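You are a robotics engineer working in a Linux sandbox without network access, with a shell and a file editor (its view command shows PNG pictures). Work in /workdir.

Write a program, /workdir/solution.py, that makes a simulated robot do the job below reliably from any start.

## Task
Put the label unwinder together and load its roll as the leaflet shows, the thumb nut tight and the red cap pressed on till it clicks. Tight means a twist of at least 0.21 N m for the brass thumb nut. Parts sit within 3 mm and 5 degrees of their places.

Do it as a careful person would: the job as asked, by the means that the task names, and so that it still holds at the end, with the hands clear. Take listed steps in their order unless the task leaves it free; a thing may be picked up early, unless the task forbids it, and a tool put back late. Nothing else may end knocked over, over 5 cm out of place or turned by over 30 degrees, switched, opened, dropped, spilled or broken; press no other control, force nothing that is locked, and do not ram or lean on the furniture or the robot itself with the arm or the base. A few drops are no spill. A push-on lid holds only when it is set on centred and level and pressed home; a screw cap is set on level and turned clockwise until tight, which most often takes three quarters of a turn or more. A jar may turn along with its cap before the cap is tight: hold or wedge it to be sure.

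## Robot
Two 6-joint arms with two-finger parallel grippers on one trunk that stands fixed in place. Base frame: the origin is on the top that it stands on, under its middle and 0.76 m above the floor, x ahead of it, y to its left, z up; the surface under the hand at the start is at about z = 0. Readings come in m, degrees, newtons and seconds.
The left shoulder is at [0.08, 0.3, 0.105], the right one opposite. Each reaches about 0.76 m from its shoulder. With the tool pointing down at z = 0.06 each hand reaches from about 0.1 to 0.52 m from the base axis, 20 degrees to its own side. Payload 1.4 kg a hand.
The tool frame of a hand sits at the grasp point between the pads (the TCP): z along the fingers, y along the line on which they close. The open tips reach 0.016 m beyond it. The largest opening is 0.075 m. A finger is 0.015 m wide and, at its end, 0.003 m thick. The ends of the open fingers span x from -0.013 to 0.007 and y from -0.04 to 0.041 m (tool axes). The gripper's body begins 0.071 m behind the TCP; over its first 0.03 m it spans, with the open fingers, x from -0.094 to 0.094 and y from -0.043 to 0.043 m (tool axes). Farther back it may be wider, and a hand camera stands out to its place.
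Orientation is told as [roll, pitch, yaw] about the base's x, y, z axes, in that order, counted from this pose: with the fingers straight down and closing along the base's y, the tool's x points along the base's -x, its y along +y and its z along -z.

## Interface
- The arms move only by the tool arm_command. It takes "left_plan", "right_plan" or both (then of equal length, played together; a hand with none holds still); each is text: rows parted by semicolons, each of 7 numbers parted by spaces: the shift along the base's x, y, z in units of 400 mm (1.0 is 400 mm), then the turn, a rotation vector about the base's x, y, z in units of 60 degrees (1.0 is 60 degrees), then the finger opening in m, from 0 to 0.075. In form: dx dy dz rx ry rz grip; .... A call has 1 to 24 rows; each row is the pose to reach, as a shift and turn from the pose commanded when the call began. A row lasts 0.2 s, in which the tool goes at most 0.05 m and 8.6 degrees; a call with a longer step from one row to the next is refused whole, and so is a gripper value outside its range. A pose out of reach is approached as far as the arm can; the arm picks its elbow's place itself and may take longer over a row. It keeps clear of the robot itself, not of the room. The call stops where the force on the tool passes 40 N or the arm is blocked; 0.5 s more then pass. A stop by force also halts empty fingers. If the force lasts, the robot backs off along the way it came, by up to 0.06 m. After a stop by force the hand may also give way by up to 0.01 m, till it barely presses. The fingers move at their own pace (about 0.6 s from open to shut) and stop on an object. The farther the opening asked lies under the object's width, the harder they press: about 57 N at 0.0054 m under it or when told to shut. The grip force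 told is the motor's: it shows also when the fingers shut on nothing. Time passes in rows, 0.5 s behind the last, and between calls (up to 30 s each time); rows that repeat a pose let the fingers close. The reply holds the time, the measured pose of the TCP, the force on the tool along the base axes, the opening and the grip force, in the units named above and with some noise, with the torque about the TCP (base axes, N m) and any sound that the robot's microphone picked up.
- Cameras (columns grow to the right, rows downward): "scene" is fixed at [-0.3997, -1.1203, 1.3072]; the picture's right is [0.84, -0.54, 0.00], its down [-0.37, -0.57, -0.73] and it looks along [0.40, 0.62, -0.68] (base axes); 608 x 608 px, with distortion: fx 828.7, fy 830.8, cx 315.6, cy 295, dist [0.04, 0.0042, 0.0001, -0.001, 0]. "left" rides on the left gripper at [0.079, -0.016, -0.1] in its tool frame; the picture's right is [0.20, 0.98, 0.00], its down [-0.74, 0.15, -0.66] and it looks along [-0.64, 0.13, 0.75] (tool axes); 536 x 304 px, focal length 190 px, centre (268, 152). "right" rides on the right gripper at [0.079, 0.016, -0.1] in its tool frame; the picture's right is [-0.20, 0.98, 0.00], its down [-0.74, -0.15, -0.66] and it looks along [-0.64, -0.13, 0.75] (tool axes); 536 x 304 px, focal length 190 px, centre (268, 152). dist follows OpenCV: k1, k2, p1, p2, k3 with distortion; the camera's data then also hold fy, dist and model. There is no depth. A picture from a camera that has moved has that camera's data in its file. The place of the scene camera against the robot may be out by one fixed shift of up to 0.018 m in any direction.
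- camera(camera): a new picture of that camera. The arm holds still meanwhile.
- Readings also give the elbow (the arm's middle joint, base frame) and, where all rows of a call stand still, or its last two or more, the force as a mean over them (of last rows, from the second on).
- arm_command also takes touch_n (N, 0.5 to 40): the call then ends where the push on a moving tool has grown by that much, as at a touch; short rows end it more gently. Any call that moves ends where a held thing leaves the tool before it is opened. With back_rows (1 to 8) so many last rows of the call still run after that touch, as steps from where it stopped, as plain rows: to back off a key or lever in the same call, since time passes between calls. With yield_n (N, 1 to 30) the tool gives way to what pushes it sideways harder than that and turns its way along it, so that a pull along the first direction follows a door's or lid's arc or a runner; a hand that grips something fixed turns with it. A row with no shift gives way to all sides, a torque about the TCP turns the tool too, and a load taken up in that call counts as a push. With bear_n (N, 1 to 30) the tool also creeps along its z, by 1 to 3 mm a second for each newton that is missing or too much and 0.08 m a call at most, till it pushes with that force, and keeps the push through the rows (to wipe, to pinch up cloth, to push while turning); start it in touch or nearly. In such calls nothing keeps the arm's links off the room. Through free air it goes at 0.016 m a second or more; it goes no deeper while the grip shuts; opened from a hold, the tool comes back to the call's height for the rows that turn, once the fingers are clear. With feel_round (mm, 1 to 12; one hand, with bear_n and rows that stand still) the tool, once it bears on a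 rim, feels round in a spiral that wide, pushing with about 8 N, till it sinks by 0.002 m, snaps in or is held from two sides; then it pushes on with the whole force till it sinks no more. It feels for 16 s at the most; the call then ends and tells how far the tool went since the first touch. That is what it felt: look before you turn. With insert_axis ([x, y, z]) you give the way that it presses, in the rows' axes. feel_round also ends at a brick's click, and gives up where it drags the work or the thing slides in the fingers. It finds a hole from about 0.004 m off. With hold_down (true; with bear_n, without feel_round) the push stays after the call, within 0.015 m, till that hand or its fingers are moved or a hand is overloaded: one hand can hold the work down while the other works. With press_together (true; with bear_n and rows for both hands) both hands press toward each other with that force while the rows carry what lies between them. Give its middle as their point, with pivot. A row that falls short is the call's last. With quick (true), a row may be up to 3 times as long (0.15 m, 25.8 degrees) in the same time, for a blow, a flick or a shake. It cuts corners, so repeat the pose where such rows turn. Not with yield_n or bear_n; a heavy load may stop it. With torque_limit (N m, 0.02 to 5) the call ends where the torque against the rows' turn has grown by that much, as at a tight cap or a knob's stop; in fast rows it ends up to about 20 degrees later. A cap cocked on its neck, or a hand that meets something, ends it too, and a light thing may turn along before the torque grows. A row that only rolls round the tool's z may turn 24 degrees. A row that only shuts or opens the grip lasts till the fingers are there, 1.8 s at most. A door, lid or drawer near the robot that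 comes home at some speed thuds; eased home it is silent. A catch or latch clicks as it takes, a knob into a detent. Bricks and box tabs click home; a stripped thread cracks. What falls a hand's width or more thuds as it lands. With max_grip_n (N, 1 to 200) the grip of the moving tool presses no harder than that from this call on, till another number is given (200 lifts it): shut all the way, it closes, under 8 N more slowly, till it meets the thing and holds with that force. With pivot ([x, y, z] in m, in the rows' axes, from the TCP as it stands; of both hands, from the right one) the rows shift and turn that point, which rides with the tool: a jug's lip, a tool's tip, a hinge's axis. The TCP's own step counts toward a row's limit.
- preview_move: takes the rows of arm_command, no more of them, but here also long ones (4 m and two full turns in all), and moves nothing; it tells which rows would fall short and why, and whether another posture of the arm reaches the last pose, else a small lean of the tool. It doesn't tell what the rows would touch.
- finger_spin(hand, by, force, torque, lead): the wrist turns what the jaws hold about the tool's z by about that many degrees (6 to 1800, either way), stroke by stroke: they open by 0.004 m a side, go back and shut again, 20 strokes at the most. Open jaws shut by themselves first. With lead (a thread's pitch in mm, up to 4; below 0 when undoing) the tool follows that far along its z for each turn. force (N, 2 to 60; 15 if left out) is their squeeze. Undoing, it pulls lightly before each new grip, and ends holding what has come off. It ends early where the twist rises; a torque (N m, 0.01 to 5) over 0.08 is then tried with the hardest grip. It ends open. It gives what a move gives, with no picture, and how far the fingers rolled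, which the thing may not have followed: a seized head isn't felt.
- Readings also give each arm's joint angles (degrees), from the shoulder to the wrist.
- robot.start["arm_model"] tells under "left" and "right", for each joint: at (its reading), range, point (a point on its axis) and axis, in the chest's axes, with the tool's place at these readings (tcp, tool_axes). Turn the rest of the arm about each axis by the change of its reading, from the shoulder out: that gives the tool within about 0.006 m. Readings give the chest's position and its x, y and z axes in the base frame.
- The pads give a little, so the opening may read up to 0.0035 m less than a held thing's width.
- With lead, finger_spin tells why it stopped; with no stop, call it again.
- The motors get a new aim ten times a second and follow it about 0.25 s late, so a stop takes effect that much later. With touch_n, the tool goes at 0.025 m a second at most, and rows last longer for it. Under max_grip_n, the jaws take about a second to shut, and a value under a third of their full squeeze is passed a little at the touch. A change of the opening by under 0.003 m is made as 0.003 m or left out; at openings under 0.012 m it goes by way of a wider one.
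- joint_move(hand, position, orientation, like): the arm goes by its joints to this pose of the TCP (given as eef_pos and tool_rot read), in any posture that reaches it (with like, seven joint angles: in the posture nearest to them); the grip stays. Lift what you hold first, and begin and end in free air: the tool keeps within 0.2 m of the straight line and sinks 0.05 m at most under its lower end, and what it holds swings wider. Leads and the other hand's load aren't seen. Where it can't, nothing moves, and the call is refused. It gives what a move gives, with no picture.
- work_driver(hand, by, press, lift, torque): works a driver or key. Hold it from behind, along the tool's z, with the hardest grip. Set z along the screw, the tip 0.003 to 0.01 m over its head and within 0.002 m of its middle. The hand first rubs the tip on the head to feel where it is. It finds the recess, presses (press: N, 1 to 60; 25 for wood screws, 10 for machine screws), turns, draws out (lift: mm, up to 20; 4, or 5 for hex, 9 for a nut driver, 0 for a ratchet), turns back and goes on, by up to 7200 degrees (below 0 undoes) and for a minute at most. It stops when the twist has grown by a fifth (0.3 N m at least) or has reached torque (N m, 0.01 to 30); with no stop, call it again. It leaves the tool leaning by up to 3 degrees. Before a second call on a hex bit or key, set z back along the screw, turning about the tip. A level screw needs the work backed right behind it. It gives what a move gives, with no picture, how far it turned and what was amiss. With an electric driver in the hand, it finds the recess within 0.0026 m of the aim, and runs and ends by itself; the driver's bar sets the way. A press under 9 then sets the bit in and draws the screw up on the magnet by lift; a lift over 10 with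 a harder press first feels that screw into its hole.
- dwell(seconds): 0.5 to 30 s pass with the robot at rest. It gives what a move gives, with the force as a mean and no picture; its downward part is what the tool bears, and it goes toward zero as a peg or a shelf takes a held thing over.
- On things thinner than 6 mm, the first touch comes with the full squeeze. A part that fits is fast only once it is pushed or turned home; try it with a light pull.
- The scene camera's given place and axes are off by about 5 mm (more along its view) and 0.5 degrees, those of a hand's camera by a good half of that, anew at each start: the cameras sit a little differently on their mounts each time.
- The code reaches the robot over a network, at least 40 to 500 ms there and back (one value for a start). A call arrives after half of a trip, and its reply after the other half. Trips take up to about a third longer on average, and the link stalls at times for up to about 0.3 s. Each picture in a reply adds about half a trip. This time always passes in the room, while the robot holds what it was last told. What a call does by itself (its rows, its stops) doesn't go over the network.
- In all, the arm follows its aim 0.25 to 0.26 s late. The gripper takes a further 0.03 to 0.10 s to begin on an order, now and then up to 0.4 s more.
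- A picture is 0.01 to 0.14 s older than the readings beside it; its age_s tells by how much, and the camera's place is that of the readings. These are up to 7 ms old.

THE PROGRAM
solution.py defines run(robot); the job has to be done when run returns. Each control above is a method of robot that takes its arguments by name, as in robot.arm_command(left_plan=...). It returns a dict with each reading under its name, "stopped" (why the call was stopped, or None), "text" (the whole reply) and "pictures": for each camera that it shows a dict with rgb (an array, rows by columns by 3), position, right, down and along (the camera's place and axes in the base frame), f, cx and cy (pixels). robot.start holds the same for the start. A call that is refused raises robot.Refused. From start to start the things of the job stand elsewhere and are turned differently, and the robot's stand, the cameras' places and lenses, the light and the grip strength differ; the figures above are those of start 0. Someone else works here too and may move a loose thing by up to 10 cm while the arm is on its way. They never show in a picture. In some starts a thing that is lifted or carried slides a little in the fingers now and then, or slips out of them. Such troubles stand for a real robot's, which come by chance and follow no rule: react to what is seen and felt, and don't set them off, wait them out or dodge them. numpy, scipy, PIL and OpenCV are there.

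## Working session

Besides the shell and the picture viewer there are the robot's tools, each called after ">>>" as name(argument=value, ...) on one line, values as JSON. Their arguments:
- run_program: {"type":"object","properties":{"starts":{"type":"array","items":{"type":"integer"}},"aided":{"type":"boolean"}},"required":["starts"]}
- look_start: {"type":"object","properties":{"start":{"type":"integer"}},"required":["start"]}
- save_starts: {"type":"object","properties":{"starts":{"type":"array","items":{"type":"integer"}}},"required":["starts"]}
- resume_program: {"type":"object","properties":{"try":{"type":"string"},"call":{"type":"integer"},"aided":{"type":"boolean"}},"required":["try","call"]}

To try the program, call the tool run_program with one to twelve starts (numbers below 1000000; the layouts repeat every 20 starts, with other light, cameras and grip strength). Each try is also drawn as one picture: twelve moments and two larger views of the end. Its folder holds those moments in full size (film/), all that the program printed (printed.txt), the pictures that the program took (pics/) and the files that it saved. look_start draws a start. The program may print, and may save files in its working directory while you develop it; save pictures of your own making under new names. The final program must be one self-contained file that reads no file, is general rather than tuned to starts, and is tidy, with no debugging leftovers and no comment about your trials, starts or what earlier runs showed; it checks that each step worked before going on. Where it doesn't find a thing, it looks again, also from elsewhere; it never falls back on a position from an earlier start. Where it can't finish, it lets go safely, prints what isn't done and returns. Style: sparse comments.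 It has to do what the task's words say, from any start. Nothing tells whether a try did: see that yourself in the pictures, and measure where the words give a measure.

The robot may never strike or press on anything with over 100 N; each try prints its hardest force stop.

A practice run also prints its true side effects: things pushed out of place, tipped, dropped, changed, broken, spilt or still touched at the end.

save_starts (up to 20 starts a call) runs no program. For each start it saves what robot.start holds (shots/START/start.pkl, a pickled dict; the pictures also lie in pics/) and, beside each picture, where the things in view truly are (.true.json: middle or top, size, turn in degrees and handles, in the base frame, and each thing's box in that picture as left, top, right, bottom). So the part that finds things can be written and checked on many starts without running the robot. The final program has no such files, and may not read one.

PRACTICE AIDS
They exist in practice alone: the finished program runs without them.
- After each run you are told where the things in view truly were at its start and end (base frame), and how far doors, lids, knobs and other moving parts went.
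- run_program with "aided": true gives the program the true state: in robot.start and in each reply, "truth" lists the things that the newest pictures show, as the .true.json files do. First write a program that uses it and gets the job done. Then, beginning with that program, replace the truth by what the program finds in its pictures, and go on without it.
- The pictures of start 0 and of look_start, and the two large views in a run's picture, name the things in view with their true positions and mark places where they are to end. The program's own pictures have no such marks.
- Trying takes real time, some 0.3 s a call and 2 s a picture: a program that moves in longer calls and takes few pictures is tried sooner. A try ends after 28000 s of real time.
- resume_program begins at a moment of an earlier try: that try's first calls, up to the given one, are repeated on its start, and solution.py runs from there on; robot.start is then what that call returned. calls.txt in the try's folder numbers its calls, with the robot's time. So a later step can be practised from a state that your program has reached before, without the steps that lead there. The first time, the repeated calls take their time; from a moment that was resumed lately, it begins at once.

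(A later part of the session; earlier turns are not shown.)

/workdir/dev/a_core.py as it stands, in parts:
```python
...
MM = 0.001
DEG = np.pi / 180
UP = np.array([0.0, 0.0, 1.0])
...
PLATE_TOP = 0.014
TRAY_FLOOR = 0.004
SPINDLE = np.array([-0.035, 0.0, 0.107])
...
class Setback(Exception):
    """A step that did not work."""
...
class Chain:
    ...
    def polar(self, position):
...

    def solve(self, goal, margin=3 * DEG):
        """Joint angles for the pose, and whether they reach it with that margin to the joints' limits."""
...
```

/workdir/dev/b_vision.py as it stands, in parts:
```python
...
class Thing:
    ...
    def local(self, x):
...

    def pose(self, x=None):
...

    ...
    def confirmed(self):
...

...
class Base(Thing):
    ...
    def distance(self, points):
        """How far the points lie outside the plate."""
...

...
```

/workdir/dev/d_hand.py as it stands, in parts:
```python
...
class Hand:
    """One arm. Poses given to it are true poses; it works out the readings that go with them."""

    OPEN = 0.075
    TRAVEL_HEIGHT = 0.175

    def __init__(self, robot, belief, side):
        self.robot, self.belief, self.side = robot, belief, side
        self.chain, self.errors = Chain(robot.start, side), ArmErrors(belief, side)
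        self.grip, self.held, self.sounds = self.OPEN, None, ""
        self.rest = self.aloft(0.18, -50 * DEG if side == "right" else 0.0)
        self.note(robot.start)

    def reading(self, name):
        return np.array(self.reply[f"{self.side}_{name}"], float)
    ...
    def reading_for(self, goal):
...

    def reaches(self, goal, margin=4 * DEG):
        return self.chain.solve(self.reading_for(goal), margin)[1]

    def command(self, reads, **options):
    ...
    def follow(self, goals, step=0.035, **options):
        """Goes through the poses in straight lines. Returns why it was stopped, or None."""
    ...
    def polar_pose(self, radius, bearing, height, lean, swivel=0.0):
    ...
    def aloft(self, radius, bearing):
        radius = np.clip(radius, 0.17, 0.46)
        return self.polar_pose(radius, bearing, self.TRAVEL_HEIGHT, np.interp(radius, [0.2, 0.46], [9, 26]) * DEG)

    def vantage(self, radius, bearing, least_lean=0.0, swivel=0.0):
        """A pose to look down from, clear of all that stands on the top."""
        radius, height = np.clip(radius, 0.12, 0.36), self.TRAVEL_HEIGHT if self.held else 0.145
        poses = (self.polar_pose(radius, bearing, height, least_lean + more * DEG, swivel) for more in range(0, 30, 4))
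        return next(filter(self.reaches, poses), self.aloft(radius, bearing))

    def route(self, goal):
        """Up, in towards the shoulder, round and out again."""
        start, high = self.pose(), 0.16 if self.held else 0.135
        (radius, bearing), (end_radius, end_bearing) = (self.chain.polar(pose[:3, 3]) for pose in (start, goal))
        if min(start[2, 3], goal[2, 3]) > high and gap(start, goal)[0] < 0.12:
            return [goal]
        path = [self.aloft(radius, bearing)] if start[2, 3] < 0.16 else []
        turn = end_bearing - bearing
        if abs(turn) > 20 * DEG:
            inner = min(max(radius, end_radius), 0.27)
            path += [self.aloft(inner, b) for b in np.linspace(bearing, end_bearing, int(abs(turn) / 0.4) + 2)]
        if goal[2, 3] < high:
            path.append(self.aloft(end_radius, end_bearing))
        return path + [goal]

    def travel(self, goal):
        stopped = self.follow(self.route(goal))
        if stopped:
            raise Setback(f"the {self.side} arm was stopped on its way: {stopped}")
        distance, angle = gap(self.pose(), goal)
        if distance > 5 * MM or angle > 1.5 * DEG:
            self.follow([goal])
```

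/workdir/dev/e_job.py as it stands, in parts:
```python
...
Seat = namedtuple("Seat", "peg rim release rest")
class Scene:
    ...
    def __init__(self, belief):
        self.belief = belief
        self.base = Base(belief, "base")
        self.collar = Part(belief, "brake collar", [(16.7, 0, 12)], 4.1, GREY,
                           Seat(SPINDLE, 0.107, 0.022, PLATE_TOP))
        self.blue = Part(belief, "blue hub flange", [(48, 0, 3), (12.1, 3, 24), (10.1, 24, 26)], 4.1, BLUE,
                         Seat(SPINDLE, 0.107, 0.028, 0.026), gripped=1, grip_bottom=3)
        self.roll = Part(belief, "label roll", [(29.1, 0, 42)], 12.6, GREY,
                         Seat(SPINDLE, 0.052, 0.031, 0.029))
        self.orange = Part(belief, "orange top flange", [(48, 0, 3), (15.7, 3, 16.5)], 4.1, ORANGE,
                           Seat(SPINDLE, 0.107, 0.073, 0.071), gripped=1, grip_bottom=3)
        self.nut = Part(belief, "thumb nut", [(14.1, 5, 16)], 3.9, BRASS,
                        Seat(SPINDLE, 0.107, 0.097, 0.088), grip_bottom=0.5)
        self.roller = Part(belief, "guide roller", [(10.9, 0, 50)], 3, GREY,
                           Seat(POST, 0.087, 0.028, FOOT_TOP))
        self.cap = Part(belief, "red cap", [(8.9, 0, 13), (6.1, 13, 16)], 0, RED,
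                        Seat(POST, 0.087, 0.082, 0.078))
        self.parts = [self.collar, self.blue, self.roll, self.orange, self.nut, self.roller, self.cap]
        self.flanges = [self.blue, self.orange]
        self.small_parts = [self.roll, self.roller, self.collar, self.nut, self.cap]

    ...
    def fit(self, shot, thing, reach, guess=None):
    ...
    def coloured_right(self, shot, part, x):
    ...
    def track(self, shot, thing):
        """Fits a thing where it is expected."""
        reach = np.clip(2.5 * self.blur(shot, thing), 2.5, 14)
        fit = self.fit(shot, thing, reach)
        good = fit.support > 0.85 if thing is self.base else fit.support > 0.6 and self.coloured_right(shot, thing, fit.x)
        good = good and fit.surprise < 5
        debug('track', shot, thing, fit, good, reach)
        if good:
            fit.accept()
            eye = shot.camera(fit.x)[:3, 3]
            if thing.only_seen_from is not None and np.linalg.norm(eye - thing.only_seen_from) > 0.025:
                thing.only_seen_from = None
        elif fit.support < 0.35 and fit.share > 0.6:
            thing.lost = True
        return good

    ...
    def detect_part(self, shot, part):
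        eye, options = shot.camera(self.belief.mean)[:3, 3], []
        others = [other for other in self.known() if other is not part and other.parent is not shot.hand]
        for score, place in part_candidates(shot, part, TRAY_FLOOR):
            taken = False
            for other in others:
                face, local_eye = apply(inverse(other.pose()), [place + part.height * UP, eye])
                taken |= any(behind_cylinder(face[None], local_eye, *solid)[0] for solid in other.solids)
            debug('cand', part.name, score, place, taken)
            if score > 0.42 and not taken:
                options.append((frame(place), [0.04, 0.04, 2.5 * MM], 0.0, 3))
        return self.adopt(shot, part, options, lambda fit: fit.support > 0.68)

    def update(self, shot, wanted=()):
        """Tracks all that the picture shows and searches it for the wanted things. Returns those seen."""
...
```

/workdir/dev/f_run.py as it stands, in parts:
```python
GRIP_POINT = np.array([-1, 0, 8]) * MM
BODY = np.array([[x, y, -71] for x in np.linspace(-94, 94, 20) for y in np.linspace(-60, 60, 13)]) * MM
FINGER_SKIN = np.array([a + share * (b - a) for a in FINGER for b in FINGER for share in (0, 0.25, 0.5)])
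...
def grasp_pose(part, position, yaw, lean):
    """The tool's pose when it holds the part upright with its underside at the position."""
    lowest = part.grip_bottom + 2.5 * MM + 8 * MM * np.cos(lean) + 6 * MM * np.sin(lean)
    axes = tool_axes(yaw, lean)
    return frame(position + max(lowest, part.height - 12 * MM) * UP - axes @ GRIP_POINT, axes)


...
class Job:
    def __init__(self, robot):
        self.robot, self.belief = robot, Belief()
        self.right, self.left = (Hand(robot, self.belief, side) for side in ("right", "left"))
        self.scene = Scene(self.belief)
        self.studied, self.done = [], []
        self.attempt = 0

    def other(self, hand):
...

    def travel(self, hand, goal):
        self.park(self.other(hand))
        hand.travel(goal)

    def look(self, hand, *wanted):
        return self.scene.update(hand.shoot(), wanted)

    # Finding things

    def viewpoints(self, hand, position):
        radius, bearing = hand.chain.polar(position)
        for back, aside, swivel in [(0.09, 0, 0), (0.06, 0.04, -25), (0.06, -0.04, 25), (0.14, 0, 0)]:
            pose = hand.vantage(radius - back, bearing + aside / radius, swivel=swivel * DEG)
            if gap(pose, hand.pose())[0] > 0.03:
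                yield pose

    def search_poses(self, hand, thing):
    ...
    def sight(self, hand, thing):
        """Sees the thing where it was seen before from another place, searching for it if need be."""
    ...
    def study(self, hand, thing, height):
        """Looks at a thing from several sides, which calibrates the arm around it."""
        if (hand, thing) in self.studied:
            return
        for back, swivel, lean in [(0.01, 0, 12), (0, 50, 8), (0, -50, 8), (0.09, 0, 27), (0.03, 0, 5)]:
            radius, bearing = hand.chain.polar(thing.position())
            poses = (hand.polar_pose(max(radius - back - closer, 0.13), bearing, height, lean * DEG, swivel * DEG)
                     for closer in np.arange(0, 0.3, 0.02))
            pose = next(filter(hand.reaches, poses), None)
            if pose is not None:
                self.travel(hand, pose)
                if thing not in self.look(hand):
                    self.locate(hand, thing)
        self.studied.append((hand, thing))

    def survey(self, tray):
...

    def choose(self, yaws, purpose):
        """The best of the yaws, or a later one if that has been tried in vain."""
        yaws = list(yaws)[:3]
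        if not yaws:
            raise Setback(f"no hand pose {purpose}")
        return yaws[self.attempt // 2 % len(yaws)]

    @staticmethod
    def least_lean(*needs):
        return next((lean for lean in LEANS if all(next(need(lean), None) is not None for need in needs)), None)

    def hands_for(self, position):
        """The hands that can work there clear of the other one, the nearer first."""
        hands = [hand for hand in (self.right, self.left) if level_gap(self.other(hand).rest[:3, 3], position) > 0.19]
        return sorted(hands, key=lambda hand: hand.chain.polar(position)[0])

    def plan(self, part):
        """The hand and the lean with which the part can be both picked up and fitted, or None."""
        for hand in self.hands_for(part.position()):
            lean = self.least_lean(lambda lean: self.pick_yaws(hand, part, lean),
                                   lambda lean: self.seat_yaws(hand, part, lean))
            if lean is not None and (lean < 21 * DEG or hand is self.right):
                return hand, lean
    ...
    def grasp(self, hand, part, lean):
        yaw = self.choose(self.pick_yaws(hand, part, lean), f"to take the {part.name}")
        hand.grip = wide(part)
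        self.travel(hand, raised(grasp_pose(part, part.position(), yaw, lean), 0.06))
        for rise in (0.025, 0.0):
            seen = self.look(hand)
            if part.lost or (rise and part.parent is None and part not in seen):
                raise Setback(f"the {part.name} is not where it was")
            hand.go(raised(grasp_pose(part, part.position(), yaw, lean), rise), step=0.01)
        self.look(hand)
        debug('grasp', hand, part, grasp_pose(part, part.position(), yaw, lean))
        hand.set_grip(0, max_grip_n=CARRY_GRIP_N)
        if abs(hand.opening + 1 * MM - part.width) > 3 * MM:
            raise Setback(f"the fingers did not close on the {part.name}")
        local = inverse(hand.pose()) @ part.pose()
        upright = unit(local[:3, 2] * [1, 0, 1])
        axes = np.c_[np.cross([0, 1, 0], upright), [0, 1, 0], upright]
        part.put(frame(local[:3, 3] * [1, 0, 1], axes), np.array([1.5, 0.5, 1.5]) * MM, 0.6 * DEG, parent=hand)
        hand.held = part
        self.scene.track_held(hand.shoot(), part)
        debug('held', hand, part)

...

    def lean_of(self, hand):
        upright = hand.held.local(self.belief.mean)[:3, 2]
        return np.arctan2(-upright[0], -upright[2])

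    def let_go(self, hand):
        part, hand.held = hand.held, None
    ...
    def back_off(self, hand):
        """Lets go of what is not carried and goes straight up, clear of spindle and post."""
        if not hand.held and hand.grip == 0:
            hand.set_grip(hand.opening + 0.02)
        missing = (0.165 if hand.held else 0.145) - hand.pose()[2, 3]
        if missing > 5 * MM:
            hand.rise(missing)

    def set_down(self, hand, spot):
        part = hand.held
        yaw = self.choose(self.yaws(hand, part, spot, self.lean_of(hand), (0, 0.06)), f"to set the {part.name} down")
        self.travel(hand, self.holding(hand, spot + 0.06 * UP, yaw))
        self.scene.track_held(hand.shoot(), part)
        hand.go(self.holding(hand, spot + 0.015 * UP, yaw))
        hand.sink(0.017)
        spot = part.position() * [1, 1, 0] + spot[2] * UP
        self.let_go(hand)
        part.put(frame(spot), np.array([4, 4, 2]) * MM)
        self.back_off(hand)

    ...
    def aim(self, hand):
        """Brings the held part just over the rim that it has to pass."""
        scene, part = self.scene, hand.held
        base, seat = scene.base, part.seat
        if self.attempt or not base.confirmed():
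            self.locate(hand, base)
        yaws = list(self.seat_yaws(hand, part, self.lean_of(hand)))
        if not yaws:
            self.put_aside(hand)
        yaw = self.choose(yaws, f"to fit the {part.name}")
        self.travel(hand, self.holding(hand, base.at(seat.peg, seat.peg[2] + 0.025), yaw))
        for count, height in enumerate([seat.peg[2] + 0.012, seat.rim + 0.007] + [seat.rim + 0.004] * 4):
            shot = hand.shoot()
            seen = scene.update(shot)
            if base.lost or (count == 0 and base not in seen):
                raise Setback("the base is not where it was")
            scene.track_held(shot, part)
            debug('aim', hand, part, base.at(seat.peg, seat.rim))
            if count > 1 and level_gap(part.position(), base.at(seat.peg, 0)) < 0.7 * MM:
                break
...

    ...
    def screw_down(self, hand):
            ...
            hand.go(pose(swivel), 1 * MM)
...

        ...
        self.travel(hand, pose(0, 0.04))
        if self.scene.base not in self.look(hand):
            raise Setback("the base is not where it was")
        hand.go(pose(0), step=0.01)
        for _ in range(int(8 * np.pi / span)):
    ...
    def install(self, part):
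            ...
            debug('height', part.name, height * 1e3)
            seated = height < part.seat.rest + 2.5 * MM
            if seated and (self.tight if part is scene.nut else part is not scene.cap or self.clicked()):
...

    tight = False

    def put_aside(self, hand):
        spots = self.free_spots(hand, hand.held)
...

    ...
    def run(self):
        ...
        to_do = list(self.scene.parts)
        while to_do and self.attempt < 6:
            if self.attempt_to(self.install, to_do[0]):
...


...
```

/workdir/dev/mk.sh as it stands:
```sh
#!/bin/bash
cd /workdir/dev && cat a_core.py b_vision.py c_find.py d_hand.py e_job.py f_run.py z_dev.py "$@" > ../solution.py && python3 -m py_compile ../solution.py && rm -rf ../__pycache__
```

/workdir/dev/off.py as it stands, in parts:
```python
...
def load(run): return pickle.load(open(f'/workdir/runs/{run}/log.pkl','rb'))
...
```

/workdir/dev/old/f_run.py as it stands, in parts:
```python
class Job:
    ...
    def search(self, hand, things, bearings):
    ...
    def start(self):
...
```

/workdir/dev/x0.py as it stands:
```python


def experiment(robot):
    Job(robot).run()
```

View /workdir/start0/pics/000_scene.png

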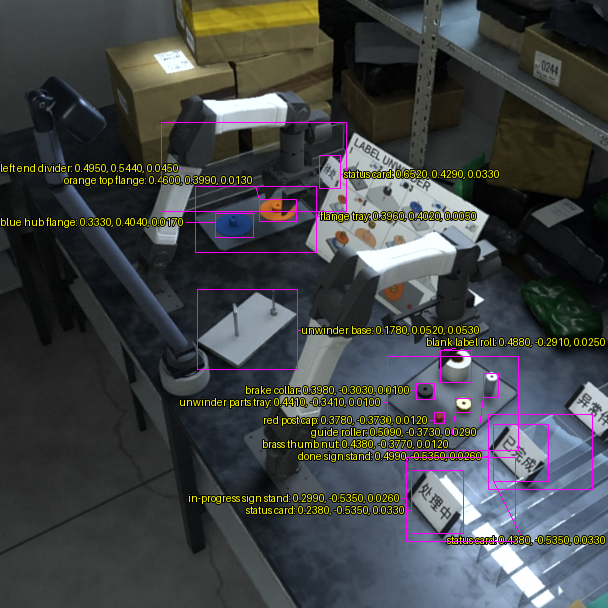

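```bash
cd /workdir/dev && python3 - <<'E'
import pickle,re
r,L=pickle.load(open('/workdir/runs/016_start12/prev.pkl','rb'))
from collections import defaultdict
T=defaultdict(list)
for z,lean,sw,t in L:
    m=re.search(r'\(row (\d+): ([^;]*); short by ([\d.]+)',t)
    if m:
        why=m.group(2); w='B' if 'body' in why else 'S' if 'itself' in why else 'J' if 'joint' in why else why[:12]
        T[z,lean].append('%4d:%.3f%s'%(sw,r[int(m.group(1))-1],w))
    else: T[z,lean].append('%4d: ok   '%sw)
for k,v in T.items(): print(k,' '.join(v))
print(set(re.sub(r'[\d.]+','',re.search(r'\(row \d+: ([^;]*)',t).group(1)) for *_,t in L if '(row' in t))
E
```

```text
(0.025, 0)    0:0.157B   30:0.150B  -30:0.080B   60:0.115B  -60:0.115B   85:0.122B
(0.025, 12)    0:0.185B   30:0.164B  -30:0.108B   60:0.122B  -60:0.122B   85:0.122B
(0.025, 25)    0:0.199B   30:0.171B  -30:0.108B   60:0.129B  -60:0.129B   85:0.129B
(0.05, 0)    0:0.150B   30:0.143B  -30:0.080B   60:0.115B  -60:0.115B   85:0.122B
(0.05, 12)    0:0.171B   30:0.157B  -30:0.094B   60:0.122B  -60:0.122B   85:0.129B
(0.05, 25)    0:0.199B   30:0.178B  -30:0.108B   60:0.136B  -60:0.129B   85:0.129B
(0.08, 0)    0:0.122B   30:0.115B  -30:0.080B   60:0.108B  -60:0.108B   85:0.115B
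(0.08, 12)    0:0.157B   30:0.136B  -30:0.087B   60:0.115B  -60:0.115B   85:0.115B
(0.08, 25)    0:0.185B   30:0.157B  -30:0.094B   60:0.122B  -60:0.122B   85:0.122B
(0.12, 0)    0:0.080B   30:0.080B  -30:0.080B   60:0.101B  -60:0.101B   85:0.101B
(0.12, 12)    0:0.094B   30:0.080B  -30:0.073B   60:0.101B  -60:0.101B   85:0.108B
(0.12, 25)    0:0.143B   30:0.073B  -30:0.073B   60:0.094B  -60:0.094B   85:0.115J
(0.15, 0)    0:0.094J   30:0.101J  -30:0.101J   60:0.108J  -60:0.108J   85:0.122J
(0.15, 12)    0:0.066J   30:0.073J  -30:0.073J   60:0.094J  -60:0.094J   85:0.129J
(0.15, 25)    0: ok      30:0.073J  -30:0.073J   60:0.108J  -60:0.108J   85:0.157J
{"the arm would meet the robot's body", 'joint  at its end ( is at the shoulder)'}
```

```bash
cd /workdir/dev && mkdir -p old/v3 && cp a_core.py b_vision.py c_find.py d_hand.py e_job.py f_run.py z_dev.py old/v3/ && python3 - <<'E'
def sub(path, old, new, count=1):
    s=open(path).read()
    assert s.count(old)>=1, (path, old)
    assert count!=1 or s.count(old)==1, (path, old, s.count(old))
    open(path,'w').write(s.replace(old,new))

# hand: level carrying, self-collision
sub('d_hand.py','''    TRAVEL_HEIGHT = 0.175

''','''    HEIGHT = 0.15

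''')
sub('d_hand.py','''        self.rest = self.aloft(0.18, -50 * DEG if side == "right" else 0.0)
''','''        self.rest = self.polar_pose(0.18, -50 * DEG if side == "right" else 0.0, 0.175, 9 * DEG)
''')
sub('d_hand.py','''    def reaches(self, goal, margin=4 * DEG):
        return self.chain.solve(self.reading_for(goal), margin)[1]
''','''    def reaches(self, goal):
        """Whether the joints allow the pose, with the gripper and its camera clear of the shoulder."""
        read = self.reading_for(goal)
        camera = (read @ self.errors.nominal_mount)[:3, 3] - self.chain.root
        return (np.hypot(np.hypot(*camera[:2]), max(camera[2] - 0.105, 0)) > 0.096
                and self.chain.polar(read[:3, 3])[0] > np.interp(read[2, 3], [0.05, 0.14], [0.134, 0.105])
                and self.chain.solve(read, 4 * DEG)[1])

    def lean(self):
        """The lean at which the held part is upright."""
        upright = self.held.local(self.belief.mean)[:3, 2]
        return np.arctan2(-upright[0], -upright[2])

    def height(self):
        """The height at which the hand and what it holds pass over spindle and post."""
        return max(self.HEIGHT, 0.128 + self.held.local(self.belief.mean)[2, 3]) if self.held else self.HEIGHT
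''')
sub('d_hand.py','''        radius = np.clip(radius, 0.17, 0.46)
        return self.polar_pose(radius, bearing, self.TRAVEL_HEIGHT, np.interp(radius, [0.2, 0.46], [9, 26]) * DEG)
''','''        radius = np.clip(radius, 0.17, 0.46)
        if not self.held:
            return self.polar_pose(radius, bearing, 0.175, np.interp(radius, [0.2, 0.46], [9, 26]) * DEG)
        lean = max(self.lean(), np.interp(radius, [0.27, 0.46], [2, 22]) * DEG)
        return self.polar_pose(radius, bearing, self.height(), lean)
''')
sub('d_hand.py','''        radius, height = np.clip(radius, 0.12, 0.36), self.TRAVEL_HEIGHT if self.held else 0.145
        poses = (self.polar_pose(radius, bearing, height, least_lean + more * DEG, swivel) for more in range(0, 30, 4))
''','''        radius, least_lean = np.clip(radius, 0.12, 0.36), self.lean() if self.held else least_lean
        poses = (self.polar_pose(radius, bearing, self.height(), least_lean + more * DEG, swivel)
                 for more in range(0, 30, 4))
''')
sub('d_hand.py','''        start, high = self.pose(), 0.16 if self.held else 0.135
''','''        start, high = self.pose(), self.height() - (0.008 if self.held else 0.015)
''')
sub('d_hand.py','''        path = [self.aloft(radius, bearing)] if start[2, 3] < 0.16 else []
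''','''        path = [self.aloft(radius, bearing)] if start[2, 3] < (high if self.held else 0.16) else []
''')
sub('d_hand.py','''        stopped = self.follow(self.route(goal))
''','''        stopped = self.follow(self.route(goal), 0.025 if self.held else 0.035)
''')
sub('f_run.py','''    def lean_of(self, hand):
        upright = hand.held.local(self.belief.mean)[:3, 2]
        return np.arctan2(-upright[0], -upright[2])

''','')
sub('f_run.py','self.lean_of(hand)','hand.lean()',0)
sub('f_run.py','''        missing = (0.165 if hand.held else 0.145) - hand.pose()[2, 3]
''','''        missing = hand.height() - hand.pose()[2, 3]
''')
sub('f_run.py','[[x, y, -71]','[[x, y, -64]')
sub('f_run.py','part.grip_bottom + 2.5 * MM + 8','part.grip_bottom + 1.5 * MM + 8')
sub('f_run.py','part.height - 12 * MM','part.height - 26 * MM')
sub('e_job.py','Seat(SPINDLE, 0.107, 0.022, PLATE_TOP)','Seat(SPINDLE, 0.107, 0.029, PLATE_TOP)')
sub('e_job.py','''        good = fit.support > 0.85 if thing is self.base else fit.support > 0.6 and self.coloured_right(shot, thing, fit.x)
        good = good and fit.surprise < 5
''','''        if thing is self.base:
            good = fit.support > (0.7 if reach < 4 else 0.85) and fit.surprise < 5
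        else:
            good = fit.support > 0.6 and fit.surprise < 5 and self.coloured_right(shot, thing, fit.x)
''')
sub('f_run.py','''        if self.attempt or not base.confirmed():
''','''        if not base.confirmed():
''')
sub('f_run.py','''            seen = scene.update(shot)
            if base.lost or (count == 0 and base not in seen):
                raise Setback("the base is not where it was")
''','''            self.expect(base, scene.update(shot), must_show=count == 0)
''')
sub('f_run.py','''            seen = self.look(hand)
            if part.lost or (rise and part.parent is None and part not in seen):
                raise Setback(f"the {part.name} is not where it was")
''','''            self.expect(part, self.look(hand), must_show=rise > 0 and part.parent is None)
''')
sub('f_run.py','''            self.look(hand)
            if self.scene.base.lost:
                raise Setback("the base is not where it was")
''','''            self.expect(self.scene.base, self.look(hand), must_show=False)
''')
sub('f_run.py','''        if self.scene.base not in self.look(hand):
            raise Setback("the base is not where it was")
''','''        self.expect(self.scene.base, self.look(hand))
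''')
sub('f_run.py','''    # Finding things
''','''    @staticmethod
    def expect(thing, seen, must_show=True):
        thing.lost = thing.lost or (must_show and thing not in seen)
        if thing.lost:
            raise Setback(f"the {thing.name} is not where it was")

    # Finding things
''')
sub('f_run.py','self.attempt < 6','self.attempt < 10')
sub('f_run.py','height < part.seat.rest + 2.5 * MM','height < part.seat.rest + 4 * MM')
sub('f_run.py','''    tight = False

''','')
sub('f_run.py','''        self.studied, self.done = [], []
        self.attempt = 0
''','''        self.studied, self.attempt, self.tight = [], 0, False
''')
sub('e_job.py','''            taken = False
            for other in others:''','''            if not self.base.lost:
                on_plate = place + (PLATE_TOP - TRAY_FLOOR) * (eye - place - part.height * UP) / (eye - place - part.height * UP)[2]
                if self.base.distance(on_plate) == 0:
                    place = on_plate
            taken = False
            for other in others:''')
E
./mk.sh x0.py && echo ok
```

```text
ok
```

```bash
cd /workdir/dev && python3 - <<'E'
s=open('e_job.py').read()
old=s[s.index("            if not self.base.lost:\n                on_plate"):s.index("            taken = False")]
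new='''            sight = eye - place - part.height * UP
            on_plate = place + sight * (PLATE_TOP - TRAY_FLOOR) / sight[2]
            if not self.base.lost and self.base.distance(on_plate) == 0:
                place = on_plate
'''
open('e_job.py','w').write(s.replace(old,new))
E
cat > brief.sh <<'E'
#!/bin/bash
# usage: brief.sh run [width]
grep -E "Setback|plan |spots|height |idle|^#[0-9]+ nut [0-9]|heard|STOP [^N]|feel_round|Not done|assembled|Traceback|Error|re 99|^cpu" /workdir/runs/$1/printed.txt | grep -v "torque against" | sed -E 's/ tilt \[.*F/ F/; s/.insert_axis.: \[[^]]*\]//; s/; the commanded pose.*//' | cut -c1-${2:-150}
E
./mk.sh x0.py && echo ok
```

```text
ok
```

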